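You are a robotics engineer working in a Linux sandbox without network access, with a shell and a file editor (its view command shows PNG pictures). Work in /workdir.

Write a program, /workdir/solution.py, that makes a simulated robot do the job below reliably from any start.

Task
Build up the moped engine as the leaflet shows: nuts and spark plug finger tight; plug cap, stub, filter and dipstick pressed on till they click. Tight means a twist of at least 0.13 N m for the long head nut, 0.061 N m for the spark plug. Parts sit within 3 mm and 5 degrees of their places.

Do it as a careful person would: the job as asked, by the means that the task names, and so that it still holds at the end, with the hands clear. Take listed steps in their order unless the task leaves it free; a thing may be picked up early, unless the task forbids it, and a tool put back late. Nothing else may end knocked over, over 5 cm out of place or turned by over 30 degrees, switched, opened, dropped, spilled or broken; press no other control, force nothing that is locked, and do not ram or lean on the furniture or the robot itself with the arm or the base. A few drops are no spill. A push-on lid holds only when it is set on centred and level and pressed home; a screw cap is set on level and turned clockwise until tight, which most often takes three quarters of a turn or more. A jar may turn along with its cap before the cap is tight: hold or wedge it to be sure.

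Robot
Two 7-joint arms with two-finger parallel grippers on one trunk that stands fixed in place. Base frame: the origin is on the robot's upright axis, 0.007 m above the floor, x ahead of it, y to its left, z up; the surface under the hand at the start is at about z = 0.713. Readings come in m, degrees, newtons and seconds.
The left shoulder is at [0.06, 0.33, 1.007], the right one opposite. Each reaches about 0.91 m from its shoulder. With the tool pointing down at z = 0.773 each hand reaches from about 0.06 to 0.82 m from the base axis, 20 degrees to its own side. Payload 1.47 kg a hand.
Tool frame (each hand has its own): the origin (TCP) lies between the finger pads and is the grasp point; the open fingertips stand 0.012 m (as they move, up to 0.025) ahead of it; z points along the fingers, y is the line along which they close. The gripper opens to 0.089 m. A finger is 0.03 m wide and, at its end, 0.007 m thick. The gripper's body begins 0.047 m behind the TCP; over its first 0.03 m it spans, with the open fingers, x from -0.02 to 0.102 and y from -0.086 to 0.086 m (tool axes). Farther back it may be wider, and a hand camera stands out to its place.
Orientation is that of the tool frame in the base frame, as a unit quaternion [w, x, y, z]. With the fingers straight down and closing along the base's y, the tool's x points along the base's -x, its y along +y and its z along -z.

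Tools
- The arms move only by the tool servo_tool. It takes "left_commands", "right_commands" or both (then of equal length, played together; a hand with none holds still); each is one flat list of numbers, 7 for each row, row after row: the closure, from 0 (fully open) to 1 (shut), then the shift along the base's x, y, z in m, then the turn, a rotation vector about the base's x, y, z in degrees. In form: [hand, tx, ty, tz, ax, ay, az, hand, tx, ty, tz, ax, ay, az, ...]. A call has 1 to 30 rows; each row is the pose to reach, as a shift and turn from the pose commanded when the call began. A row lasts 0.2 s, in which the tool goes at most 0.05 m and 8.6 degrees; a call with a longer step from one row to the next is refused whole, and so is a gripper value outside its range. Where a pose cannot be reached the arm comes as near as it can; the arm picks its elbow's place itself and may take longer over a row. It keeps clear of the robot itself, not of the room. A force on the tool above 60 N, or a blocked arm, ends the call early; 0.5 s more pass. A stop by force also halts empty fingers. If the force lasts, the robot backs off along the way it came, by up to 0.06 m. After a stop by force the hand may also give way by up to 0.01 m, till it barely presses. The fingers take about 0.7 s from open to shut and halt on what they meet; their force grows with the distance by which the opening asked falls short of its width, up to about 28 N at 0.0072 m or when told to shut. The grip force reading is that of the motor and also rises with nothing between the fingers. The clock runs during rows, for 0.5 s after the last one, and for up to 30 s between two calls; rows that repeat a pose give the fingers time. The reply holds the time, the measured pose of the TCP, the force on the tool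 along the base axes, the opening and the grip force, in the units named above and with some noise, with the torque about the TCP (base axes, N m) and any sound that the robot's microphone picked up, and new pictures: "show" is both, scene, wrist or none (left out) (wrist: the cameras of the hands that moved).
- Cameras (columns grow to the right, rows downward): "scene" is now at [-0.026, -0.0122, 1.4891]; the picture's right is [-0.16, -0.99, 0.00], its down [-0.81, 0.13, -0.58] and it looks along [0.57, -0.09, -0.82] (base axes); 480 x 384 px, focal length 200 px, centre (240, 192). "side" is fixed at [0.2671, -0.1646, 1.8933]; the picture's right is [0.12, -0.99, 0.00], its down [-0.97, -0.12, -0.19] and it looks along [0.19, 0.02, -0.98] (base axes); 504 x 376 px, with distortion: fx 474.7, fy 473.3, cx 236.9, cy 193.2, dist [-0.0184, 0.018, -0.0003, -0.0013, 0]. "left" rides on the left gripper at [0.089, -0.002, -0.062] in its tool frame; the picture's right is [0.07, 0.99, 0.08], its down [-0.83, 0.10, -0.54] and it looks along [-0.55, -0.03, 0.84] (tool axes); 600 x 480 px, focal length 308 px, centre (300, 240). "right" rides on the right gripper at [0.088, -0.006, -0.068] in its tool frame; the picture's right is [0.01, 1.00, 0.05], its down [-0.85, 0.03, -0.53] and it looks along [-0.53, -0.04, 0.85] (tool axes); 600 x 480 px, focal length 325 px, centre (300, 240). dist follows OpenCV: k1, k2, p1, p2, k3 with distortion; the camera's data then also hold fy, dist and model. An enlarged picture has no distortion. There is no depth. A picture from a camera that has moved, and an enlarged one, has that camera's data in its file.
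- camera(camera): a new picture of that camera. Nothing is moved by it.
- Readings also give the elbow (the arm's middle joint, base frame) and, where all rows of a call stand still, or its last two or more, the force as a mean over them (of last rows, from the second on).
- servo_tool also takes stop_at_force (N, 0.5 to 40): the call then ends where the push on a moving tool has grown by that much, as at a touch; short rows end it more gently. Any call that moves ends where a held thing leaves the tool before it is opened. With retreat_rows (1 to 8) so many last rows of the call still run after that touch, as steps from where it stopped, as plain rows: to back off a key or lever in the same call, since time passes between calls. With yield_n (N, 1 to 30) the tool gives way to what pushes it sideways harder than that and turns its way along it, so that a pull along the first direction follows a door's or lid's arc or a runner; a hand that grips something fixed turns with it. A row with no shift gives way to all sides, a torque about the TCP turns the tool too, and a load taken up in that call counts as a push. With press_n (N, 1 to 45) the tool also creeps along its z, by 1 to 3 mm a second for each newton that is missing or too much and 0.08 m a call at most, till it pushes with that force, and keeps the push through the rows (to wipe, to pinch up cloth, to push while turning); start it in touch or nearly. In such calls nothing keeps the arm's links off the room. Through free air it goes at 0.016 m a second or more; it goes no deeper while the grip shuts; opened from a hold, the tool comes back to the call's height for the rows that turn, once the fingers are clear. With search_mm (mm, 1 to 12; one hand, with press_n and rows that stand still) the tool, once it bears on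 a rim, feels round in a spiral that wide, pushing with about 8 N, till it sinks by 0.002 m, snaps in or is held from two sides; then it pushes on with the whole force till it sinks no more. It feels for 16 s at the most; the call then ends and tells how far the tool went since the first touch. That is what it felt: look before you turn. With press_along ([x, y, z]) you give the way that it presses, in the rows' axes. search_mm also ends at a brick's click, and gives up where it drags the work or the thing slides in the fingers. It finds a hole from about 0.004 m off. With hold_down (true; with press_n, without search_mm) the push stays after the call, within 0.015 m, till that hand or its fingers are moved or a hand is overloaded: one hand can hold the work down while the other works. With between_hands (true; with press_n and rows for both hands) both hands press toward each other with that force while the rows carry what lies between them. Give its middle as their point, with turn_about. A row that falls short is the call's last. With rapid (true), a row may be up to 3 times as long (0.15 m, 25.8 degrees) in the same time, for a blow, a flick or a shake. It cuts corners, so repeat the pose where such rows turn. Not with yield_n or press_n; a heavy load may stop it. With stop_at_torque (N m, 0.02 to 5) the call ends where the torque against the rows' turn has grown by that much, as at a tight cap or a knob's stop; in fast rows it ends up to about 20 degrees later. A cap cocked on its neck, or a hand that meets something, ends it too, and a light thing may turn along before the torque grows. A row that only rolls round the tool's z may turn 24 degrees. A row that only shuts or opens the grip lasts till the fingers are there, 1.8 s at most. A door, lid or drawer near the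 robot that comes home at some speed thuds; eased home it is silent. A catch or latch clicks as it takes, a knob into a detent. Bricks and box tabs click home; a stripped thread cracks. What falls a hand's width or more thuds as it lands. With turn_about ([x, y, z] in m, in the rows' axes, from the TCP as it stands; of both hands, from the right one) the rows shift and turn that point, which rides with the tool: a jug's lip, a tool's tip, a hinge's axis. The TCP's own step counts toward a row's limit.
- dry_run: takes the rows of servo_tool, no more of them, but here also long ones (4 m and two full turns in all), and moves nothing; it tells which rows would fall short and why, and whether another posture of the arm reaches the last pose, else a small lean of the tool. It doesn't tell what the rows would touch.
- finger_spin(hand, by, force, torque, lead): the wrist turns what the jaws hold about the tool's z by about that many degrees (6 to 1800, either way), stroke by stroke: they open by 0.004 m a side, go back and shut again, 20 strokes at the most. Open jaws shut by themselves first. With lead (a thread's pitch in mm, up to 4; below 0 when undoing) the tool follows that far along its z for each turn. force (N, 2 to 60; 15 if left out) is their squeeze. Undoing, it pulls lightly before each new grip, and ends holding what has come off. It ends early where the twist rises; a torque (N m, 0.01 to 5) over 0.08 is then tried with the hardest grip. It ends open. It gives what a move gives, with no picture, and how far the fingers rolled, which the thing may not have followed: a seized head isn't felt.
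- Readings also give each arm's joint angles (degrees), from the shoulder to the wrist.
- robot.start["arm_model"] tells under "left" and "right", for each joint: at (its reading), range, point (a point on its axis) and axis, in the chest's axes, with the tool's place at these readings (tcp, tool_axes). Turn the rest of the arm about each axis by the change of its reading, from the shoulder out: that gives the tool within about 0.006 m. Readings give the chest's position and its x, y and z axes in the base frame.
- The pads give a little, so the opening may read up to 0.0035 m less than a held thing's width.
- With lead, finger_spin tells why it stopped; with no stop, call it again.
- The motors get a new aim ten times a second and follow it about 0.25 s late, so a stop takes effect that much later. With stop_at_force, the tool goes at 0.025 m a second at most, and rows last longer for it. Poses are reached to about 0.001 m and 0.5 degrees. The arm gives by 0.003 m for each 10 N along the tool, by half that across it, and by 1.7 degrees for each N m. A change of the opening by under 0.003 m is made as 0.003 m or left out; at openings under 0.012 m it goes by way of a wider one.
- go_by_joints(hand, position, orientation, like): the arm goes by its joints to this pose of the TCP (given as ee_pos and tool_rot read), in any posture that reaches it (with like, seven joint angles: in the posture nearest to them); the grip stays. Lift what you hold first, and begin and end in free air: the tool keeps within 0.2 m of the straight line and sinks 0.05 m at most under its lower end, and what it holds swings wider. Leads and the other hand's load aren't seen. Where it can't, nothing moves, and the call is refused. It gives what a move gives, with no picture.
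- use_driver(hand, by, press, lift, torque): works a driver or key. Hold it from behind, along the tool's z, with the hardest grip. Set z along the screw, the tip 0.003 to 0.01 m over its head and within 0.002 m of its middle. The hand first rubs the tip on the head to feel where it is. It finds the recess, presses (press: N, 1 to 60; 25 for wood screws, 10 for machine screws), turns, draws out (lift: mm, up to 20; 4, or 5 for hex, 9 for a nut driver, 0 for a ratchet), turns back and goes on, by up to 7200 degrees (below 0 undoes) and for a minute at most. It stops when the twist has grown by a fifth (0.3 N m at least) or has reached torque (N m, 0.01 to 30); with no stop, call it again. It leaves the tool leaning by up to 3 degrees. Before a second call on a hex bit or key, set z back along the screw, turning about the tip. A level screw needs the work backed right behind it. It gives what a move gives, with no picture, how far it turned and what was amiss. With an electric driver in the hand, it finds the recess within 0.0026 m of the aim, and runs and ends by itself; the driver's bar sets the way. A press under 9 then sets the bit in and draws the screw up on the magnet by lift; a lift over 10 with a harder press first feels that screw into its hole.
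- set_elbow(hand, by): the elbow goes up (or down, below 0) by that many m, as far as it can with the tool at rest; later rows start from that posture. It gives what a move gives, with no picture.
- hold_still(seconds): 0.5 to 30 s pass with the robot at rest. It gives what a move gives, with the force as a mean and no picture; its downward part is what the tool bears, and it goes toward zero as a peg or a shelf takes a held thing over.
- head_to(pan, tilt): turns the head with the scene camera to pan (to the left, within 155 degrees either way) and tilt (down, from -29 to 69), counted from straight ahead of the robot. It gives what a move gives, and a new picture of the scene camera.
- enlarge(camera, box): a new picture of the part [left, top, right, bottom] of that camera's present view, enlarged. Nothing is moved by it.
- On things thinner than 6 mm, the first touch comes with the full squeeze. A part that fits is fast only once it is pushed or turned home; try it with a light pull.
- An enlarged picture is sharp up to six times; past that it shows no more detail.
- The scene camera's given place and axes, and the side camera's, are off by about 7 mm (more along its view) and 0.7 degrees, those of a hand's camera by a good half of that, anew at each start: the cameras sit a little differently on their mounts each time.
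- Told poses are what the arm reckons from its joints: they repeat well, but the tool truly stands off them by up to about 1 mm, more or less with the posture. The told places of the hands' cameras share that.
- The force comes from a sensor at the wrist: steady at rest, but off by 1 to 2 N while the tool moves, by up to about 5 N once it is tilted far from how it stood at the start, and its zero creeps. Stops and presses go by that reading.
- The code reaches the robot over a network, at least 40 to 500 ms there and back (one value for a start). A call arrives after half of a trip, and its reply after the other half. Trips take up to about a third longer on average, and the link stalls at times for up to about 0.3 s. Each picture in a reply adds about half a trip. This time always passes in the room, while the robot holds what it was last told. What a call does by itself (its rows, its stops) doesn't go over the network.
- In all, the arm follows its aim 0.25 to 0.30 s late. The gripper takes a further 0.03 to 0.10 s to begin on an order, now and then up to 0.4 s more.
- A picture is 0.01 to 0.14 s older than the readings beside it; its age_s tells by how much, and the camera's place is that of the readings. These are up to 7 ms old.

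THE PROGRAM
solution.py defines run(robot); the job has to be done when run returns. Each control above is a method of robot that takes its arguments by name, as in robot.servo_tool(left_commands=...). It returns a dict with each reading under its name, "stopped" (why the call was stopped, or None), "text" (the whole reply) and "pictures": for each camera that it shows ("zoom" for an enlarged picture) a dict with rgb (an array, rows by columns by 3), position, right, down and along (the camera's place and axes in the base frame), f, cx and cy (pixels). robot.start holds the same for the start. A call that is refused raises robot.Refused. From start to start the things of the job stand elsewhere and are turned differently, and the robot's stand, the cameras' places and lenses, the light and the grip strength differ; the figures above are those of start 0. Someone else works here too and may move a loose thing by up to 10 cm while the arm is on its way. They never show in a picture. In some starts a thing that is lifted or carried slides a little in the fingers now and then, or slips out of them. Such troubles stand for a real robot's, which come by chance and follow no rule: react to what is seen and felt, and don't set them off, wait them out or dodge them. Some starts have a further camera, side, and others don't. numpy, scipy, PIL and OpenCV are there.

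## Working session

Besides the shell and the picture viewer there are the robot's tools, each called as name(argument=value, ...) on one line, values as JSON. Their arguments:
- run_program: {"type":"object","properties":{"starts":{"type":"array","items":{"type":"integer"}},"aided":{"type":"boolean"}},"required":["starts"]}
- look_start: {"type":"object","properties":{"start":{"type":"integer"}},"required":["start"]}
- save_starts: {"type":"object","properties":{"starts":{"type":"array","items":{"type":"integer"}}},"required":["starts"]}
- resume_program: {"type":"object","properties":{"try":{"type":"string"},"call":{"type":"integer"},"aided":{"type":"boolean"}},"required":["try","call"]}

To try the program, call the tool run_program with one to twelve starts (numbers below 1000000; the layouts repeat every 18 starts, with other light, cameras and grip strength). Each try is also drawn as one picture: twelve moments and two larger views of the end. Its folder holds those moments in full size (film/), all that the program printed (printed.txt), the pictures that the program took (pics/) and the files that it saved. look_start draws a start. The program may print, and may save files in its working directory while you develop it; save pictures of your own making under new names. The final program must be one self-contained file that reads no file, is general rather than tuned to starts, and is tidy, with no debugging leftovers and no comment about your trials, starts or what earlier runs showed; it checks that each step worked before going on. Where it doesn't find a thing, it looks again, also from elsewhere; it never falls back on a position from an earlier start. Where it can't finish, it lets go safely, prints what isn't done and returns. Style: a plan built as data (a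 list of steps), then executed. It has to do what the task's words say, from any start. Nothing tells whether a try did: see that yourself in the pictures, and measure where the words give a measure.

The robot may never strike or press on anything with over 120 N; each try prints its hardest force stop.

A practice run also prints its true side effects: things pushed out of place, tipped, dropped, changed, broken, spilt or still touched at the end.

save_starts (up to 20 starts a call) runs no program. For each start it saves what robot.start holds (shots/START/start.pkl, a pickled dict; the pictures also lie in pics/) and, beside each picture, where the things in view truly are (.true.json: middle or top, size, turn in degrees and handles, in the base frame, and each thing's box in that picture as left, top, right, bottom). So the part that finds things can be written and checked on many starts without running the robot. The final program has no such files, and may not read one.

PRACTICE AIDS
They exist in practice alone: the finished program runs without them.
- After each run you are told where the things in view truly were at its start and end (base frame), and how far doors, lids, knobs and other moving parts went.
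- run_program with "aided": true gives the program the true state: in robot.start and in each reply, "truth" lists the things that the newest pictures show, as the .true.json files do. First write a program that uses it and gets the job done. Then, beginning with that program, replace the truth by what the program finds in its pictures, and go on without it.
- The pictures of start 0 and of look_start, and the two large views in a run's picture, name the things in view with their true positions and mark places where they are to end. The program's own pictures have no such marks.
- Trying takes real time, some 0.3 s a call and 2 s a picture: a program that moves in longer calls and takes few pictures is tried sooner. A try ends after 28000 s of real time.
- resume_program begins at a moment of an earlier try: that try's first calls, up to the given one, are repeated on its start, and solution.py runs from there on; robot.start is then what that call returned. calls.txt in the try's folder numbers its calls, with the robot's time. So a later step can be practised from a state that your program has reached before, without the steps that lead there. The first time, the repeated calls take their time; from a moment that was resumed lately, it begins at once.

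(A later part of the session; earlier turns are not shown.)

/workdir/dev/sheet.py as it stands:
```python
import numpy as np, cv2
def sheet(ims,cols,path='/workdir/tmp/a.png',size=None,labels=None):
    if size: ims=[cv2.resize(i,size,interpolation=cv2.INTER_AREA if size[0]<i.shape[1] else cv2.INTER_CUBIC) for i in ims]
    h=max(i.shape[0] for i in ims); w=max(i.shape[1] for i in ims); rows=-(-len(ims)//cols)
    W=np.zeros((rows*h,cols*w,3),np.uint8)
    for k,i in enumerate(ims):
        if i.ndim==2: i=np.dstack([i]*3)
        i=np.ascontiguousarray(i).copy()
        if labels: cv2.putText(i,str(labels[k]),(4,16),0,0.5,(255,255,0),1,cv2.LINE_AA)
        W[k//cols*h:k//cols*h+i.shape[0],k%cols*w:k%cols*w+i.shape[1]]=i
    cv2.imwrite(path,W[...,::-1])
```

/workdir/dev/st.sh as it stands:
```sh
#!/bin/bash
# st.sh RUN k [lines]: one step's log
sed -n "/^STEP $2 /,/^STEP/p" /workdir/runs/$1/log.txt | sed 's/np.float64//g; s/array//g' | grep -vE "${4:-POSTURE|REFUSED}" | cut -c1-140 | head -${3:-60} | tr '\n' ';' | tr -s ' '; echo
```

```bash
cd /workdir && for s in 20 22 31; do echo "== $s"; bash dev/st.sh 056_start$s 1 70; done
```

```text
== 20
STEP 1 cylinder barrel call 94 t 215.8 real 243; n0098_010_locate 0.97 [-0.3 1.5 0. ] ; plan 0 ((0.12), 'left', 10, 10, ([ 0., -0., 58.])); n0101_011_hover 0.95 [ 0.3 -0. 0.2] ; gripped 60.1 [0.5 0.1 0.4]; [108] heard: thud; DROPPED 119 [0.368 0.058 0.193];Setback: dropped.; n0111_012_locate 0.07 [-7.1 -1.6 0. ] ; n0114_013_again 0.86 [-32.4 -4.1 -8.2] ; lies 89.3 -0.3; plan 0 None; aside 90 90 0.74 left 42; n0119_014_hover 0.80 [ 0.4 -1.1 0.6] ; gripped 65.4 [ 0.2 -0.2 0.1]; n0125_015_grip 0.75 [-0.2 1. 0.7] [ 0.2 -0.7 0.1]; DROPPED 121 [0.405 0.019 0.181];Setback: dropped.; n0172_016_locate 0.30 [-4.5 7.9 0. ] ; n0175_017_again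 0.35 [ -9.1 16.8 -20.3] ; lies 91.7 -3.4; leads [((0.55), ([ 0.213, -0.072, 0.756])), ((0.38), ([0.745, 0.184, 0.756])), ((0.23), ([0.494, 0.281, 0.726]))]; n0187_018_locate 0.31 [7.3 7.9 0. ] ; n0190_019_again 0.27 [ 2.4 -0.8 -1.6] ; lies 88.8 -3.4; n0194_020_locate 0.08 [ 6.8 -5.9 0. ] ; n0197_021_again 0.14 [ 30.5 -29.7 -0.9] ; lies 90.7 -2.4; n0201_022_locate 0.12 [-7.6 -5.2 0. ] ; n0204_023_again 0.39 [-21.2 7.5 -22. ] ; lies 173.7 90.5; leads [((0.46), ([ 0.219, -0.064, 0.774])), ((0.29), ([0.533, 0.338, 0.793])), ((0.21), ([0.294, 0.351, 0.793]))]; n0247_024_locate 0.37 [-1.6 2.4 0. ] ; n0250_025_again 0.45 [-12.4 6.7 -16.8] ; lies 90.5 -4.4; n0255_026_locate 0.20 [ 8.7 -3.5 0. ] ; n0260_027_again 0.19 [ 2.6 31.5 7.1] ; lies 174.4 0.9; n0264_028_locate 0.15 [ -7.7 -10.4 0. ] ; n0269_029_again 0.25 [ -7. -21.1 2.9] ; lies 88.9 2.9;Setback: no cylinder barrel is to be seen.; leads [((0.56), ([ 0.207, -0.054, 0.756])), ((0.2), ([0.276, 0.178, 0.726])), ((0.15), ([ 0.183, -0.094, 0.756]))]; n0286_030_locate 0.47 [-0.5 4. 0. ] ; n0289_031_again 0.40 [ 2.7 3.9 -1.3] ; lies 90.8 -3.3; n0293_032_locate 0.15 [-7.4 7.1 0. ] ; n0296_033_again 0.01 [-30. 24.4 -23.6] ; lies 175.4 75.7; n0300_034_locate 0.26 [-3. 4.2 0. ] ; n0303_035_again 0.00 [ 4.8 -30.4 -3.7] ; lies 172.5 -8.5; leads [((0.43), ([ 0.214, -0.049, 0.756])), ((0.23), ([ 0.22 , -0.089, 0.774])), ((0.23), ([ 0.187, -0.43 , 0.726]))]; n0346_036_locate 0.06 [ 0.6 -7.1 0. ] ; n0349_037_again 0.20 [ 12.5 -10.4 10. ] ; lies 175.2 9.3; n0353_038_locate 0.10 [ 2.1 -3.2 -0. ] ; n0356_039_again 0.11 [ 0.5 -33.4 -1.8] ; lies 171.8 -7.4; n0360_040_locate 0.04 [-5.1 -7.2 -0. ] ; n0364_041_again 0.26 [ 1.4 27.9 7.4] ; lies 175.9 7.8;Setback: no cylinder barrel is to be seen.; leads [((0.42), ([ 0.228, -0.038, 0.774])), ((0.19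), ([ 0.351, -0.197, 0.756])), ((0.17), ([ 0.561, -0.029, 0.774]))]; n0378_042_locate 0.45 [-0.3 0.1 0. ] ; n0381_043_again 0.46 [-11.9 1.7 -16.1] ; lies 89.9 -3.6; n0384_044_locate 0.11 [ 1.8 5.3 -0. ] ; n0387_045_again 0.24 [18.4 29.4 -7.7] ; lies 4.5 -8.7;
== 22
STEP 1 cylinder barrel call 87 t 203.2 real 290; n0092_010_locate 0.92 [-0.5 -0.9 -0. ] ; plan 0 ((0.09), 'left', 0, 0, ([ 0., -0., 53.])); n0095_011_hover 0.85 [-0.3 -0.1 0.5] ; gripped 59.8 [ 0. 0.3 -0. ]; [102] heard: thud; DROPPED 122 [0.462 0.063 0.203];Setback: dropped.; n0106_012_locate 0.25 [ 2.8 -5.7 -0. ] ; n0109_013_again 0.92 [ 5.2 -17.1 0.4] ; lies 0.1 0.4; plan 0 ((0.12), 'left', 0, 0, ([-0., 0., 53.])); n0112_014_hover 0.86 [ 0.4 -0.4 0.4] ; gripped 59.8 [0.1 0.1 0.2]; DROPPED 66 [0.474 0.043 0.147];Setback: dropped.; n0163_015_locate 0.48 [ 5.2 -4.3 0. ] ; n0166_016_again 0.48 [-0.6 -4.7 0.3] ; lies 89.8 -0.2; leads [((0.58), ([0.509, 0.021, 0.765])), ((0.24), ([0.679, 0.102, 0.72 ])), ((0.19), ([ 0.623, -0.207, 0.748]))]; n0178_017_locate 0.52 [7.3 1. 0. ] ; n0181_018_again 0.51 [ 3.1 -0.2 2.2] ; lies 89.4 1.3; n0185_019_locate 0.28 [-9.3 -9.5 0. ] ; n0189_020_again 0.27 [ 1.2 -20.8 6. ] ; lies 92.3 5.5; n0192_021_locate 0.11 [2.1 6.7 0. ] ; n0195_022_again 0.13 [ 1.1 -24.7 -12.9] ; lies 88.8 70.9; leads [((0.33), ([ 0.515, -0.057, 0.748])), ((0.25), ([ 0.638, -0.206, 0.748])), ((0.21), ([0.637, 0.419, 0.782]))]; n0237_023_locate 0.33 [6.3 1.6 0. ] ; n0240_024_again 0.39 [30. -2.2 12. ] ; lies 89.5 13.1; n0244_025_locate 0.28 [-4.7 5.6 0. ] ; n0247_026_again 0.27 [ 2.6 -18.1 4. ] ; lies 88.1 6.5; n0250_027_locate 0.14 [-5.7 1.5 0. ] ; n0254_028_again 0.00 [ -0.1 4.3 -20. ] ; lies 173.9 -5.2;Setback: no cylinder barrel is to be seen.; leads [((0.44), ([0.505, 0.02 , 0.748])), ((0.27), ([ 0.579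, -0.207, 0.748])), ((0.27), ([ 0.317, -0.001, 0.765]))]; n0268_029_locate 0.07 [-6.4 -3.8 0. ] ; n0271_030_again 0.28 [ -7.1 -10.6 1.3] ; lies 172.5 8.5; n0274_031_locate 0.42 [-9.1 -9.1 0. ] ; n0277_032_again 0.30 [-19.1 -0.8 -7.4] ; lies 89.1 12.8; n0280_033_locate 0.45 [8.4 2.5 0. ] ; n0283_034_again 0.42 [6.3 3. 1.8] ; lies 91.1 1.2; leads [((0.41), ([0.508, 0.02 , 0.748])), ((0.29), ([ 0.636, -0.206, 0.748])), ((0.24), ([0.393, 0.263, 0.748]))]; n0327_035_locate 0.16 [-3.1 -9.5 0. ] ; n0332_036_again 0.18 [ 0.1 -17.7 -0.7] ; lies 88.5 0.5; n0335_037_locate 0.10 [ -2.8 -10.3 0. ] ; n0338_038_again 0.17 [-7.7 10.6 6.8] ; lies 91.5 6.3; n0342_039_locate 0.08 [ 1. -7.7 0. ] ; n0345_040_again 0.27 [-11.3 -24.2 1.4] ; lies 172.5 81.6;Setback: no cylinder barrel is to be seen.; leads [((0.41), ([0.501, 0.021, 0.765])), ((0.29), ([ 0.644, -0.21 , 0.748])), ((0.14), ([ 0.591, -0.22 , 0.765]))]; n0360_041_locate 0.03 [-2.1 -5.2 0. ] ; n0363_042_again 0.04 [-6.7 24.9 14.3] ; lies 172.6 21.0; n0366_043_locate 0.14 [-2.6 -4.8 0. ] ; n0370_044_again 0.34 [ 9. -27.1 -11.5] ; lies 178.5 74.1; n0373_045_locate 0.16 [-2.5 9.9 0. ] ; n0377_046_again 0.35 [ 4.6 14. -3.6] ;
== 31
STEP 1 cylinder barrel call 89 t 212.9 real 294; n0096_010_locate 0.93 [-0.5 1. -0. ] ; plan 0 ((0.18), 'left', 10, 10, ([-0., 0., 56.])); n0100_011_hover 0.85 [ 0.3 -0. 0. ] ; gripped 60.1 [0.3 0.1 0.2]; DROPPED 69 [0.668 0.019 0.15 ];Setback: dropped.; [108] heard: thud; n0111_012_locate 0.10 [-3.1 -2.5 -0. ] ; n0114_013_again 0.07 [-30. -22.1 18.7] ; lies 86.5 3.4; leads [((0.69), ([ 0.661, -0.141, 0.747])), ((0.27), ([ 0.375, -0.102, 0.764])), ((0.27), ([ 0.382, -0.39 , 0.718]))]; n0127_014_locate 0.80 [-0.1 1.1 0. ] ; n0130_015_again 0.83 [-0.2 1. 1.3] ; lies 90.3 1.1; plan 0 None; aside 90 90 1.55 right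 10; n0134_016_hover 0.54 [-2.4 1.7 0.4] ; gripped 65.5 [-0.1 0.2 0.1]; n0140_017_grip 0.63 [-1.4 -0.3 -0.6] [-0.4 0.2 0.2]; DROPPED 12 [ 0.698 -0.131 0.085];Setback: dropped.; n0183_018_locate 0.83 [-0.2 1.9 0. ] ; n0186_019_again 0.80 [-0.2 1.6 2.2] ; lies 89.4 1.9; plan 0 None; aside 90 90 0.6 right 54; n0190_020_hover 0.59 [-0.4 -1.3 0.4] ; gripped 65.9 [ 0.1 -0.1 0.8]; n0196_021_grip 0.67 [ 1.1 -0. -1.7] [ 0.1 -0. 0.3]; n0199_022_grip 0.60 [ 0.2 -0.1 -0.1] [-0.1 -0.4 -0.1]; [200] row 17 (right hand): F; n0206_023_locate 0.72 [ 3.1 -1.3 0. ] ; n0209_024_again 0.74 [ 3. -1.3 2.1] ; lies 89.9 2.0; plan 0 None; aside 180 0 0.64 right 54; n0213_025_hover -0.00 [-1.6 0.3 0. ] ;Setback: the cylinder barrel has been moved.; n0217_026_locate 0.01 [7.1 5.4 0. ] ; n0220_027_again 0.06 [ 28.3 20.1 -10.9] ; lies 88.1 2.1; leads [((0.3), ([ 0.399, -0.496, 0.718])), ((0.25), ([ 0.394, -0.401, 0.718])), ((0.25), ([ 0.457, -0.568, 0.718]))]; n0232_028_locate 0.07 [-9.6 -5.2 0. ] ; n0235_029_again 0.39 [-15.6 10.5 14.4] ; lies 173.7 25.3; n0238_030_locate 0.15 [9.7 0.1 0. ] ; n0241_031_again 0.15 [15.4 25.8 -3.7] ; lies 92.6 0.4; n0244_032_locate 0.12 [ 4.6 2.5 -0. ] ; n0247_033_again 0.20 [-10.2 -25.1 0.8] ; lies 177.4 -0.5; leads [((0.28), ([ 0.491, -0.285, 0.747])), ((0.24), ([ 0.565, -0.057, 0.764])), ((0.22), ([ 0.565, -0.247, 0.782]))]; n0288_034_locate 0.06 [-5.9 -6.9 0. ] ; n0291_035_again 0.15 [ 7.5 -22.5 0.5] ; lies 176.3 11.6; n0294_036_locate 0.00 [-5.3 -7.2 0. ] ; n0299_037_again 0.22 [ 9.5 -4.9 -19.4] ; lies 90.0 -5.0; n0302_038_locate 0.26 [-5.6 -9.9 0. ] ; n0307_039_again 0.16 [ -1.4 -17.5 6.5] ; lies 88.0 6.2;Setback: no cylinder barrel is to be seen.; leads [((0.43), ([0.6 , 0.132, 0.782])), ((0.29), ([ 0.338, -0.404, 0.782])), ((0.27), ([ 0.349, -0.094, 0.764]))];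 n0320_040_locate 0.02 [-8.2 -6.6 -0. ] ; n0323_041_again 0.00 [-25.3 -34.2 0. ] ; lies 168.2 -7.4; n0327_042_locate 0.06 [-3.5 -6.8 0. ] ; n0330_043_again 0.13 [ 21.4 -29. 0.3] ; lies 176.3 -2.1;
```

```bash
cd /workdir && cat dev/show.py dev/sv.py dev/off.py; ls runs/056_start22 | head -30; ls runs/056_start22/*.png runs/056_start22/*.jpg 2>/dev/null | wc -l
```

```text
"""show.py cols width files..."""
import sys,cv2; sys.path.insert(0,'/workdir/dev')
from sheet import sheet
c,w=int(sys.argv[1]),int(sys.argv[2]); F=sys.argv[3:]
sheet([cv2.imread(f)[...,::-1] for f in F],c,size=(w,w*4//5),labels=[f.split('start')[-1][:-4] for f in F])
"""survey views and bench of a run"""
exec(open('/workdir/dev/off.py').read())
import json
KINDS={k.name:k for k in globals().values() if isinstance(k,Kind)}
TRUE={'base gasket':'base gasket','cylinder barrel':'finned cylinder barrel','copper head gasket':'copper head gasket','cylinder head':'cylinder head','washer':'thick washer','head nut':'long head nut','spark plug':'spark plug','plug cap':'spark plug cap','intake stub':'intake stub','air filter':'air filter','dipstick':'oil dipstick','drilled block':'drilled wooden block','wooden cube':'dipstick block','peg board':'washer peg board','gasket rest':'gasket rest'}
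def pic(f):
    d=json.load(open(f)); d['rgb']=cv2.imread(f[:-5]+'.png')[...,::-1].copy(); return d
def run_views(run,job,files):
    V=[]
    for f in files:
        a=job.arms['left' in os.path.basename(f)]; p=pic(f)
        V.append(View(p,told_pose(p)@a.fix,[Thing(finger_shape(FULL_GAP),told_pose(p)@inv(a.mount))]))
    return V
def survey_of(run):
    job=off_job(run,0); F=sorted(glob.glob(f'/workdir/runs/{run}/pics/*.json'),key=lambda f:int(os.path.basename(f).split('_')[0]))
    F=F[:min(k for k,f in enumerate(F) if 'zoom' in f)]
    return job,run_views(run,job,[f for f in F if ('left' in f or 'right' in f) and '/000_' not in f])
def truth_of(run):
    s=int(run.split('start')[1])%18+18
    return pickle.load(open('/workdir/data/truths.pkl','rb'))[s]
RUNS=[r.split('/')[-2] for r in sorted(glob.glob('/workdir/runs/0*/state_0.pkl')) if r.split('/')[-2]>'025']
def load_note(f):
    d=pickle.load(open(f,'rb')); d['V']=[View(v,v['camera'],[Thing(finger_shape(round(v['gap'],4)),v['tool'])]) for v in d['views']]; return d
def arm_of(job,v): return min(job.arms,key=lambda a:norm(v.screens[0].pose@a.mount@a.fix-v.camera))
"""offline job from a saved state"""
import glob,pickle,sys,time,os
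exec(''.join(open(f).read() for f in sorted(glob.glob('/workdir/src/*.py'))))
os.chdir('/workdir/tmp'); STATE=None
exec(open('/workdir/dev/harness.py').read()); del print
def off_job(run,k,right=None,left=None):
    st=pickle.load(open(f'/workdir/runs/{run}/state_{k}.pkl','rb'))
    class R:
        class Refused(Exception): pass
        def hold_still(s,seconds):
            d={}
            for h in('left','right'):
                d.update({h+'_joint angles':[3,-53,0,126.5,0,106.5,3],h+'_wrist_force':[0,0,0],h+'_torque':[0,0,0],h+'_finger_gap':.066,h+'_tool_rot':[0,1,0,0],h+'_ee_pos':[.24,.32 if h=='left' else -.32,1.15]})
            return d
    job=load_state(R(),st); DEV['job']=job
    for a,j in zip(job.arms,(right,left)):
        def swing(goal,a=a):
            a.joints=np.array(goal,float); a.aim=a.tool=a.chain.forward(a.joints[None])[0][0]; a.trail.append(a.joints.round())
        a.swing=swing; a.trail=[]
        if j is not None: a.swing(j)
    return job
calls.txt
film
film.png
log.txt
n0053_001_locate.jpg
n0053_001_locate.pkl
n0057_002_hover.jpg
n0057_002_hover.pkl
n0065_003_grip.jpg
n0065_003_grip.pkl
n0066_004_engine.jpg
n0066_004_engine.pkl
n0070_005_grip.jpg
n0070_005_grip.pkl
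n0077_006_engine.jpg
n0077_006_engine.pkl
n0079_007_engine.jpg
n0079_007_engine.pkl
n0087_008_engine.jpg
n0087_008_engine.pkl
n0087_009_after.jpg
n0087_009_after.pkl
n0092_010_locate.jpg
n0092_010_locate.pkl
n0095_011_hover.jpg
n0095_011_hover.pkl
n0106_012_locate.jpg
n0106_012_locate.pkl
n0109_013_again.jpg
n0109_013_again.pkl
79
```

```bash
cd /workdir && cat src/40_parts.py src/80_plan.py
```

```text
# ---------------------------------------------------------------- the kit (mm, at its nominal size)

STUDS = [(-24, -22), (24, 22), (-24, 22), (24, -22)]
STUD_TOP, DECK, CASE_TOP = 207.5, 100, 90
INTAKE, BARE_CASE, OIL_HOLE = (86, 0), (113, 0), (140, 0)
PEGS, PEG_TOP, RIB_TOP = [(0, -69), (0, -23), (0, 23), (0, 69)], 16, 15.6
BARREL_FINS = [block(96, 60, z, z + 2.6, 11.6) for z in np.arange(13.4, 63, 6.7)]
HEAD_FINS = [block(2.3, w, 7, 32, at=(s * x, 0)) for s in (-1, 1) for x, w in ((36.5, 55), (41.5, 51), (46.5, 45.4))]


def holes(bore, radius, z):
    return [disc(bore, z, 48)] + [disc(radius, z, at=stud) for stud in STUDS]


ENGINE = dict(
    solids=[block(235, 140, 0, 4, at=(57.5, 0)), block(122, 65.3, 89, CASE_TOP, at=(95, 0)),
            block(68.4, 61.5, 85, 99), lathe((17.8, DECK), (17.8, 142.4), (17.2, 143.4)),
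            *(lathe((2.7, DECK), (2.7, 192), (3, 192), (3, 206), (2, STUD_TOP), sides=16, at=s) for s in STUDS)],
    bulk=[block(202, 63, 4, 89, at=(61, 0)),
          apply(shift(0, 0, 50) @ turn(X, 90), lathe((38, -52), (38, 53), (33, 58)))],
    marks=[disc(11.9, CASE_TOP, at=INTAKE), disc(4.3, CASE_TOP, at=OIL_HOLE),
           *(disc(4.9, 6, 16, (x, y)) for x in (-48, 163) for y in (-58, 58))])

# hue: None for bare metal; period: the turn (degrees) after which it looks alike, 0 if it is round;
# ring: radius and height of the round edge that gives it away when it stands; face: those of a circle of its hue;
# rests: the ways it may be found, as its tilt and the height of what it rests on.
Kind = namedtuple("Kind", "name hue period ring face rests drawing")

BASE_GASKET = Kind("base gasket", 175, 180, (20, 1.5), (24, 1.5), [(0, RIB_TOP), (0, 0), (0, 7)], dict(
    solids=[block(68.1, 58.1, 0, 1.5, 5.3)], marks=holes(20, 4, 1.5)))
HEAD_GASKET = Kind("copper head gasket", 43, 180, (20, 1.5), (24, 1.5), [(0, RIB_TOP), (0, 0), (0, 7)], dict(
    solids=[block(64.1, 58.1, 0, 1.5, 5.3)], marks=holes(20, 4, 1.5)))
BARREL = Kind("cylinder barrel", None, 180, (19.6, 66), (25, 66), [(0, 0), (90, 0), (180, 0)], dict(
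    solids=[block(96.2, 60.1, 61, 62.9, 11.6)], bulk=[block(62, 60, 0, 66, 5.4), block(95, 59.5, 10, 61, 12)],
    marks=[*holes(19.6, 3.9, 66), slab(62.2, 60.1, 66, 5.4)], tipped=dict(
        solids=[block(67.5, 60, 0, 8, 5.4), *BARREL_FINS, block(62, 60, 63, 66, 5.4)], bulk=[lathe((24, 6), (24, 63))],
        marks=[*holes(19.6, 3.9, 66), *(mouth[::-1] for mouth in holes(19.6, 3.9, 0))])))
HEAD = Kind("cylinder head", None, 180, (7, 22), (14, 22), [(0, 0), (90, 0), (180, 0)], dict(
    solids=HEAD_FINS, bulk=[block(66, 60, 0, 22, 6), block(95.4, 60, 2, 5, 10)],
    marks=[*holes(7.1, 3.9, 22), slab(66.1, 60.1, 22, 6), slab(95.6, 60.1, 5, 10)], tipped=dict(
        solids=[block(95.6, 60, 0, 6, 10), block(66, 60, 11.5, 14, 6), block(66, 60, 19, 22, 6), *HEAD_FINS],
        bulk=[lathe((20, 6), (20, 19))], marks=[*holes(7.1, 3.9, 22), *(mouth[::-1] for mouth in holes(7.1, 3.9, 0))])))
WASHER = Kind("washer", 62, 0, (7.65, 4), (6, 4), [(0, 0), (0, 5), (0, PEG_TOP), (90, 0)], dict(
    solids=[lathe((7.65, 0), (7.65, 4))], marks=[disc(4.1, 4)]))
NUT = Kind("head nut", None, 60, (6.8, 22), (2, 13), [(90, 0), (0, 0), (90, 5)], dict(
    solids=[lathe((7.5, 0), (7.5, 22.1), sides=6), lathe((6.3, 21.5), (5.75, 24.6), (3.3, 26.5))],
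    marks=[disc(3.3, 0)[::-1]]))
PLUG = Kind("spark plug", None, 0, (6, 59), (2, 42), [(95, 0), (0, 0), (0, 6)], dict(
    solids=[lathe((5.6, 0), (6.5, 1), (6.5, 13), (9.5, 13), (9.5, 16)), lathe((6, 24), (6, 59), (2.7, 59), (2.7, 66))],
    bulk=[lathe((10, 16), (10, 24))]))
CAP = Kind("plug cap", 24, 0, (7, 43), (4, 22), [(90, 0), (0, 0), (180, 0)], dict(
    solids=[lathe((10.2, 0), (10.2, 29.8), (7.5, 34), (7.5, 41.8), (6, 44))], marks=[disc(8, 0)[::-1]]))
DIPSTICK = Kind("dipstick", 238, 0, (10, 48), (4, 40), [(90, 0), (0, 6), (180, 0)], dict(
    solids=[lathe((2.4, 0), (3.45, 2), (3.45, 18.6), (4.75, 21.9), (4.75, 30), (10.6, 30), (10.6, 47.2), (9, 49))]))
STUB = Kind("intake stub", None, 0, (6.9, 29), (14, 19), [(0, 0), (0, 6), (40, 0), (134, 0), (90, 0), (180, 0)], dict(
    solids=[lathe((7, 0), (11.9, 4.9), (11.9, 9.6), (18, 9.6), (18, 19.4), (9.9, 19.4), (9.9, 25), (8.8, 29))],
    marks=[disc(6.9, 29)]))
FILTER = Kind("air filter", None, 0, (21.9, 46), (10, 46), [(0, 0), (90, 0), (180, 0)], dict(
    solids=[lathe((14, 0), (14, 15.4), (21.9, 15.4), (21.9, 46))]))

DRILLED_BLOCK = Kind("drilled block", 47, 180, None, (10, 17), [(0, 0), (90, 0)], dict(solids=[block(40, 115, 0, 17)]))
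CUBE = Kind("wooden cube", 47, 90, None, (13, 36), [(0, 0)], dict(solids=[block(35.5, 35.5, 0, 35.5)]))
PEG_BOARD = Kind("peg board", 47, 180, None, (10, 5), [(0, 0)], dict(
    solids=[block(32, 180, 0, 5)], bulk=[lathe((5, 5), (5, PEG_TOP), sides=12, at=peg) for peg in PEGS],
    marks=[disc(7.65, PEG_TOP + 4, at=peg) for peg in PEGS]))
GASKET_REST = Kind("gasket rest", 47, 180, None, (12, 6), [(0, 0)], dict(
    solids=[block(40, 193, 0, 6), *(block(32, 8, 6, RIB_TOP, at=(0, y)) for y in (-80, -27, 27, 80))]))

# What is on the bench, and how many of each; the plainer to see, the earlier it is looked for.
KIT = [(BARREL, 1), (BASE_GASKET, 1), (HEAD_GASKET, 1), (GASKET_REST, 1), (HEAD, 1), (FILTER, 1), (PEG_BOARD, 1),
       (WASHER, 4), (DRILLED_BLOCK, 1), (CUBE, 1), (CAP, 1), (DIPSTICK, 1), (PLUG, 1), (STUB, 1), (NUT, 4)]

LEAFLET = dict(solids=[apply(turn(Y, 25), block(3, 420, 0, 310))], bulk=[block(190, 420, 0, 3, at=(95, 0))])
TABLE = dict(bulk=[block(700, 1200, -30, 0)], marks=[slab(700, 1200, 0)])
WALLS = dict(bulk=[block(3000, 1000, -1000, 2000, at=(0, 1095)), block(1000, 3000, -1000, 2000, at=(845, 0))])
STAND = dict(bulk=[block(400, 960, 0, 745, at=(-40, 0)), lathe((35, 0), (35, 1550), at=(-60, 0)),
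                   *(lathe((62, 700), (62, 900), at=(60, y)) for y in (-330, 330))])


class Thing:
    """Something in the room: its shape and where it was last seen. A part has a kind, too."""

    def __init__(self, shape, at, kind=None):
        self.shape, self.pose, self.kind = shape, at, kind

    @property
    def middle(self):
        return apply(self.pose, self.shape.middle)

    @property
    def top(self):
        return apply(self.pose, self.shape.corners)[:, 2].max()

    @property
    def bottom(self):
        return apply(self.pose, self.shape.corners)[:, 2].min()

    @property
    def tilt(self):
        return angle(self.pose[:3, 2], Z)

    @property
    def is_flat(self):
        return self.shape.middle[2] < MM

    @property
    def is_squat(self):
        """Whether it falls onto its base when it is let go half way over."""
        return self.shape.middle[2] < 0.6 * self.shape.corners[:, 1].max()

    @property
    def is_rack(self):
        return self.kind and not self.kind.ring

    def distance(self, points):
        return self.shape.distance(apply(inv(self.pose), points))

    def lies_in(self, other):
        """Whether its upper end is within the other thing, so that they cannot both be there."""
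        height = self.shape.corners[:, 2].max()
        return other.distance(apply(self.pose, [0.85 * height * Z]))[0] < min(height / 2, 2 * MM)

    def hides(self, points, eye, margin):
        back = inv(self.pose)
        return self.shape.hides(apply(back, points), apply(back, eye), margin)


def is_casting(kind):
    return kind is BARREL or kind is HEAD


def attitudes(kind, *tilts):
    """The ways that such a thing may rest, at these tilts or at any: a casting may lie on its side or its end."""
    return [turn(Y, tilt) @ turn(Z, spin) for tilt in tilts or sorted({tilt for tilt, _ in kind.rests})
            for spin in ((90, 0) if tilt == 90 and is_casting(kind) else (0,))]


def resting(shape, turned, level=0):
    """The pose of a shape that rests, so turned, at that level with its middle over the origin."""
    T = pose(turned[:3, :3]) @ shift(-shape.middle)
    return raised(T, level - Thing(shape, T).bottom)


# ---------------------------------------------------------------- the plan (mm in the engine's frame)

# How a part is held: at which heights, how wide it is there, how far the fingertips reach past that,
# how far the hand may lean, how hard it may push (N), how far it is turned from the part's sides (degrees),
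# and how far it may be off the part's middle.
Hold = namedtuple("Hold", "heights width depth lean push skew offsets", defaults=[8, 0, [0]])

# A part is slid down the studs by level fingers, so far open along the engine and across it.
Slide = namedtuple("Slide", "gaps")

# A part is pushed down the studs by the fingertips, that far apart, on its top, which lies at that height.
Push = namedtuple("Push", "height gap")

# A part is screwed with the fingertips at that height on it, on a thread of that pitch, up to that twist (N m).
Screw = namedtuple("Screw", "height pitch torque")

# A part is pressed on its top, which lies at that height, till it clicks.
Press = namedtuple("Press", "height")

# seat: where the part ends; mouth: the height at which it meets what it goes onto;
# loose: how far above its seat it is guided well enough to be let go; fasten: what is done to it then.
Step = namedtuple("Step", "kind hold seat mouth loose fasten", defaults=[None])

PLAN = [
    Step(BASE_GASKET, Hold([0.75], 58, 5, 30), (0, 0, DECK), STUD_TOP, 60, Slide((52, 56.5))),
    Step(BARREL, Hold([58], 60, 8, 30, 16), (0, 0, 101.5), STUD_TOP, 2, Push(66, 44)),
    Step(HEAD_GASKET, Hold([0.75], 58, 4, 20), (0, 0, 167.5), STUD_TOP, 9, Push(1.5, 44)),
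    Step(HEAD, Hold([14], 60, 7, 30), (0, 0, 169), STUD_TOP, 2, Push(22, 20)),
    *(Step(WASHER, Hold([2], 15.3, 3, 10), (*stud, 191), STUD_TOP, 12) for stud in STUDS),
    *(Step(NUT, Hold([16, 20], 15, 7, 55), (*stud, 195), STUD_TOP, 8, Screw(11, 1, 0.2)) for stud in STUDS),
    Step(PLUG, Hold([48, 54], 12, 7, 55), (0, 0, 179), 191, 7, Screw(46, 1.25, 0.12)),
    Step(CAP, Hold([18, 24], 20.4, 9, 55), (0, 0, 228), 238, 4, Press(44)),
    Step(STUB, Hold([16], 36, 4, 30), (*INTAKE, 80.4), CASE_TOP, 4, Press(29)),
    Step(DIPSTICK, Hold([40, 46], 21.2, 8, 55), (*OIL_HOLE, 60), CASE_TOP, 10, Press(49)),
    Step(FILTER, Hold([34], 43.8, 9, 30), (*INTAKE, 99.8), 109.4, 4, Press(46)),
]

# Tool poses from which the left hand surveys the table, as x, y, z, yaw and lean; the right hand mirrors them.
SURVEY = [(0.36, 0.42, 1.05, 180, 35), (0.6, 0.42, 1.05, 180, 35), (0.66, 0.12, 1.08, 180, 38),
          (0.38, 0.1, 1.05, 180, 28), (0.5, 0.2, 1.05, 100, 10), (0.45, 0.24, 1.08, 20, 5),
          (0.5, 0.22, 1.05, 260, 0), (0.58, 0.03, 1.08, 230, 20)]
```

```bash
cd /workdir && cat src/70_arm.py
```

```text
# ---------------------------------------------------------------- moving an arm

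OPENING, SQUEEZE = 9 * MM, 12 * MM
FULL_PUSH = 45
LET_SLIP = "left the tool"
CHANCE = np.random.default_rng(0)


class Slipped(Trouble):
    """What the hand held has left it."""


class Refusal(Trouble):
    """The robot would not do as it was asked."""


def between(A, B, share):
    """The pose that far along the straight way from A to B."""
    change = Rotation.from_rotvec(share * turn_between(A, B), degrees=True).as_matrix()
    return pose(change @ A[:3, :3], A[:3, 3] + share * (B - A)[:3, 3])


def shortest_path(nodes, is_free):
    """The postures that lead from the first node to the second along free edges, if there are any."""
    lengths = abs(nodes[:, None] - nodes).max(2) + 0.2 * norm(nodes[:, None] - nodes, axis=2) + 40
    free, path = set(), [0]
    while path[-1] != 1:
        a, b = path[-1], dijkstra(lengths, indices=1, return_predecessors=True)[1][path[-1]]
        if b < 0:
            return []
        if (a, b) in free or is_free(np.linspace(nodes[a], nodes[b], int(lengths[a, b] / 5))):
            free.add((a, b))
            path.append(b)
        else:
            lengths[a, b] = lengths[b, a] = np.inf
            path = [0]
    return list(nodes[path[1:]])


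def closure(gap):
    return float(np.clip(1 - gap / FULL_GAP, 0, 1))


class Arm:
    """One arm with its hand and camera: what it last read, and the ways to move it."""

    def __init__(self, robot, bench, name):
        self.robot, self.bench, self.name, self.side = robot, bench, name, 1 if name == "left" else -1
        start = robot.start
        self.chain = Chain(start["arm_model"][name], pose(np.transpose(start["chest axes"]), start["chest position"]))
        self.read(start)
        self.lens = start["pictures"][name]
        self.mounts, self.fix = [inv(self.tool) @ told_pose(self.lens)], np.eye(4)
        self.eye = tuple(self.mounts[0][:3, 3])
        self.aim, self.closure, self.parked = self.tool, closure(self.gap), self.bulk()
        self.held = self.grip = self.held_width = self.other = self.ground = None

    def read(self, reply):
        self.joints, self.force, self.torque, self.gap, (w, x, y, z), position = (
            np.array(reply[f"{self.name}_{key}"])[()]
            for key in ("joint angles", "wrist_force", "torque", "finger_gap", "tool_rot", "ee_pos"))
        self.force = np.array(reply.get(f"{self.name}_mean force", self.force))
        self.tool = pose(Rotation.from_quat([x, y, z, w]).as_matrix(), position)
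        for sound in re.findall("click|snap|pop", str(reply.get("heard"))):
            self.bench.clicked = sound != "pop"

    def call(self, control, aim=None, **arguments):
        """Runs a control and tells why it stopped early, if it did. Keeps track of the aim and of what is held."""
        try:
            reply = getattr(self.robot, control)(**arguments)
        except self.robot.Refused as refusal:
            raise Refusal(f"the {self.name} arm refused: {refusal}")
        self.read(reply)
        stopped = reply["stopped"] or ""
        if LET_SLIP in stopped:
            self.read(self.robot.hold_still(seconds=0.5))
        arrived = aim is not None and not stopped and norm((aim - self.tool)[:3, 3]) < 2 * MM
        self.aim = between(aim, self.tool, 0.4) if arrived else self.tool
        if self.held:
            self.held.pose = self.tool @ self.grip
            if self.gap < self.held_width - 5 * MM:
                part, self.held = self.held, None
                part.pose = raised(part.pose, self.bench.height - part.bottom)
                raise Slipped(f"the {part.kind.name} slipped out")
        return stopped

    # ---- looking

    @property
    def mount(self):
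        """The camera's told pose in the tool frame."""
        mounts = np.array(self.mounts)
        return pose(Rotation.from_matrix(mounts[:, :3, :3]).mean().as_matrix(), mounts[:, :3, 3].mean(0))

    def adjust(self, views, correction):
        """Corrects the camera's pose, for these views and all later ones."""
        self.fix = self.fix @ correction
        for view in views:
            view.camera = view.camera @ correction

    def look(self, points=None):
        """A view from where the hand is: the whole picture, or as much of it as shows the points."""
        if points is None:
            picture = self.robot.camera(camera=self.name)["pictures"][self.name]
        else:
            whole = View(self.lens, self.tool @ self.mount @ self.fix)
            pixels = whole.project(points)
            half = whole.size * np.clip((np.ptp(pixels, axis=0) / whole.size).max(), 0.2, 1) / 2
            middle = ((pixels.min(0) + pixels.max(0)) / 2).clip(half, whole.size - half)
            box = np.r_[middle - half, middle + half].round(2).tolist()
            picture = self.robot.enlarge(camera=self.name, box=box)["pictures"]["zoom"]
        self.mounts.append(inv(self.tool) @ told_pose(picture))
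        self.tool = told_pose(picture) @ inv(self.mount)
        fingers = Thing(finger_shape(self.gap), self.tool)
        return View(picture, told_pose(picture) @ self.fix, [fingers], None if points is None else self.ground)

    # ---- room to move

    def hand(self, gap, part=None, grip=None):
        """The hand, with a part in it, as balls in the tool frame."""
        group = hand_balls(round(gap, 4), self.eye)
        if part is None:
            return group
        load = balls(part.shape.corners.min(0) / MM, part.shape.corners.max(0) / MM + 8 * Z, 4)
        return np.r_[group, carried(grip[None], load)[0]]

    def bulk(self):
        """The arm with its hand, as it stands, as a few balls."""
        return np.r_[self.chain.links(self.joints[None])[0, :, :4], [[*apply(self.tool, -0.07 * Z), 0.11]]]

    def link_crowding(self, joints):
        """How near the arm's links come to the room and to the other, parked arm, for each link in each posture."""
        links, others = self.chain.links(joints), self.other.parked
        gaps = norm(links[:, :, None, :3] - others[:, :3], axis=3) - others[:, 3] - links[:, :, None, 3]
        return np.maximum(self.bench.crowding(links, [self.held]), 1 - gaps.min(2) / 0.15)

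    def postures(self, ways):
        """For each way, a list of tool poses, the easiest joint angles to begin it in, and how hard it is then."""
        ways = np.array(ways)
        index, first = self.chain.postures(ways[:, 0])
        joints, hardness = first, np.zeros(len(index))
        for k in range(ways.shape[1] if len(index) else 0):
            joints, reached = self.chain.solve(ways[index, k], joints)
            hardness = np.max([hardness, self.chain.strain(joints), self.link_crowding(joints).max(1), ~reached], 0)
        cost = np.where(hardness < 0.8, hardness ** 2, np.inf)
        cost += abs(first[:, 2]) / 500 + abs(first[:, 4]) / 1000 + abs(first - self.joints).max(1, initial=0) / 1500
        chosen, costs = np.zeros((len(ways), 7)), np.full(len(ways), np.inf)
        order = np.argsort(-cost)
        chosen[index[order]], costs[index[order]] = first[order], cost[order]
        return chosen, costs

    def costs(self, ways, gap, but=()):
        """How awkward each of the ways is for the hand, so far open, and for the arm; infinite if impossible."""
        ways, hand = np.array(ways), self.hand(gap)
        costs, live = np.zeros(len(ways)), np.arange(len(ways))
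        for poses in ways.transpose(1, 0, 2, 3)[::-1]:
            costs[live] = np.maximum(costs[live], self.bench.crowding(carried(poses[live], hand), but).max(1))
            live = live[costs[live] < 0.85]
        total = np.full(len(ways), np.inf)
        if len(live):
            total[live] = costs[live] ** 2 + self.postures(ways[live])[1]
        return total

    def lifted(self, joints):
        """Postures with the hand higher than in this one, and nearer to the shoulder where it has to be."""
        T = self.chain.forward(joints[None])[0][0]
        inward = unit((self.chain.shoulder - T[:3, 3]) * (1, 1, 0))
        found = []
        for rise in (0.06, 0.16, max(0.22, self.bench.height + 0.4 - T[2, 3])):
            targets = np.array([shift(rise * Z + by * inward) @ T for by in (0, 0.04, 0.1, 0.18, -0.08)])
            options, reached = self.chain.solve(targets, np.tile(joints, (len(targets), 1)), swivel=0)
            found += list(options[reached & (self.chain.strain(options) < 0.75)][:1])
        return found

    def route(self, goal):
        """Postures that lead to the goal through free air, with as much room as can be had."""
        hand = self.hand(self.gap, self.held, self.grip).copy()
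        hand[:, 4] = 50 * MM

        def crowding(joints):
            poses = self.chain.forward(joints)[0]
            return np.c_[self.link_crowding(joints), self.bench.crowding(carried(poses, hand), [self.held]).max(1)]

        ends = np.array([self.joints, goal])
        near, far = map(self.lifted, ends)
        nodes = [*ends, *near, *far]
        for one, other in itertools.permutations(near[-1:] + far[-1:], 2):
            nodes += [np.r_[one[:4], other[4:]], np.r_[other[0], one[1:]]]
        for end, swing in itertools.product(ends, (*ends[:, 0], 25, 50)):
            nodes.append(np.r_[swing, -30, 0, 115, end[4:]])
        at_ends = crowding(ends)
        for tolerable in (0.5, 0.6, 0.7) if at_ends[1].max() < 0.97 else ():
            allowed = np.maximum(at_ends.max(0) + 0.02, tolerable)
            path = shortest_path(np.array(nodes), lambda steps: (crowding(steps) <= allowed).all())
            if path:
                return path
            for end in ends:
                beside = end + CHANCE.normal(0, 15, (80, 7))
                beside = beside[self.chain.strain(beside) < 0.75]
                nodes += list(beside[np.argsort(crowding(beside).max(1) + crowding((beside + end) / 2).max(1))[:5]])
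        raise Trouble(f"the {self.name} arm has no free way")

    # ---- moves

    def swing(self, goal, splits=4):
        """Goes to a posture by the joints; in halves if that is refused or the tool would stray far on the way."""
        poses = self.chain.forward(np.linspace(self.joints, goal, 15))[0]
        places = poses[:, :3, 3]
        if (norm(places - np.linspace(places[0], places[-1], 15), axis=1).max() < 0.16
                and places[:, 2].min() > places[[0, -1], 2].min() - 0.035):
            x, y, z, w = Rotation.from_matrix(poses[-1, :3, :3]).as_quat().tolist()
            with suppress(Refusal):
                stopped = self.call("go_by_joints", poses[-1], hand=self.name, position=places[-1].tolist(),
                                    orientation=[w, x, y, z], like=goal.tolist())
                if LET_SLIP not in stopped:
                    return self.check(stopped)
        if not splits:
            raise Trouble(f"the {self.name} arm found no way")
        self.swing((self.joints + goal) / 2, splits - 1)
        self.swing(goal, splits - 1)

    def travel(self, *way):
        """Goes through free air to the first of these poses, in a posture that suits the later ones too."""
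        (goal,), (cost,) = self.postures([way])
        if np.isinf(cost):
            raise Trouble(f"the place is out of the {self.name} arm's reach")
        for joints in self.route(goal):
            self.swing(joints)

    def park(self):
        ways = [[shift(0.24, y * self.side, 1.15) @ turn(Z, 180) @ DOWN] for y in (0.32, 0.27, 0.22, 0.17)]
        if all(norm(way[0] - self.tool) > 0.05 for way in ways):
            self.travel(*ways[np.argmin(self.postures(ways)[1] + 0.4 * np.arange(4))])
        self.parked = self.bulk()

    def check(self, stopped):
        if stopped:
            raise Trouble(f"the {self.name} arm {stopped}")

    def servo(self, poses, **options):
        rows = [[self.closure, *(T - self.aim)[:3, 3], *turn_between(self.aim, T)] for T in poses]
        options[f"{self.name}_commands"] = np.ravel(rows).round(5).tolist()
        return self.call("servo_tool", poses[-1], **options)

    def straight(self, goal, speed, **options):
        """Goes straight to a pose, and on past a stop for a lost thing if nothing has been lost."""
        for _ in range(3):
            rows = max(norm((goal - self.aim)[:3, 3]) / (0.2 * speed), norm(turn_between(self.aim, goal)) / 7, 1)
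            shares = np.linspace(0, 1, min(int(np.ceil(rows)), 30) + 1)[1:]
            stopped = self.servo([between(self.aim, goal, share) for share in shares], **options)
            if LET_SLIP not in stopped:
                break
        return stopped

    def move(self, goal):
        self.check(self.straight(goal, 0.025, stop_at_force=15))

    def feel(self, goal, force=4, speed=0.025):
        """Goes straight toward a pose, and tells whether something was in the way."""
        return bool(self.straight(goal, speed, stop_at_force=force))

    def bear_down(self, force, rows, aside=0, **options):
        """Steps aside and creeps down till the hand pushes with that force. For more than a full push, rows sink."""
        sink = max(force - FULL_PUSH, 0) * 0.2 * MM * Z
        return self.servo([shift(aside - k * sink) @ self.aim for k in range(rows)], press_n=min(force, FULL_PUSH),
                          press_along=[0, 0, -1], **options)

    def push_till_click(self, most):
        """Pushes down harder and harder, and eases off. The aim leads by as much as the arm gives sideways."""
        start, lead, before = self.tool, 0, 10
        for force in (10, 15, 20, 26, 33, most, 3):
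            if force < before or not self.bench.clicked:
                astray = apply(self.tool - start, fingertip(self.gap) * Z) * (1, 1, 0)
                aside = (lead - astray) * force / before - lead
                lead, before = 0 if self.bear_down(force, 9, aside, yield_n=4) else lead + aside, force
                print("   bore", force, (apply(self.tool - start, fingertip(0) * Z) / MM).round(1), self.force.round())  #D

    def shove(self, home):
        """Pushes down toward a pose, as hard as it takes, and eases off. Tells whether the hand has got there."""
        self.feel(raised(home, -4 * MM), 6, 0.012)
        for force in (12, 20, 28, 36, 45, 45):
            if (self.tool - home)[2, 3] > 1.5 * MM:
                self.bear_down(force, 15, yield_n=2)
                print("  shoved", force, ((self.tool - home)[:3, 3] / MM).round(1))  #D
        self.bear_down(3, 12, yield_n=2)
        print("  eased", ((self.tool - home)[:3, 3] / MM).round(1))  #D
        return abs((self.tool - home)[2, 3]) < 2.8 * MM

    def set_gap(self, gap):
        self.closure = closure(gap)
        self.straight(self.aim, 1)

    def pinch(self, gap):
        """Shuts the fingers while they bear lightly on what is below them."""
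        self.bear_down(5, 8)
        self.closure = closure(gap)
        self.bear_down(5, 8)

    def take(self, part):
        self.held, self.grip, self.held_width = part, inv(self.tool) @ part.pose, self.gap

    def release(self):
        self.held = None
        self.set_gap(self.held_width + OPENING)
```

```bash
cd /workdir && python dev/show.py 4 400 runs/056_start22/n0163* runs/056_start22/n0166*.jpg runs/056_start22/n0178*.jpg runs/056_start22/n0181*.jpg 2>&1 | tail -1; python dev/show.py 4 400 $(ls runs/056_start22/n*.jpg | sed -n '15,18p;23,24p;31,34p') $(ls runs/056_start20/n*.jpg | sed -n '16,17p')
```

```text
TypeError: 'NoneType' object is not subscriptable
```

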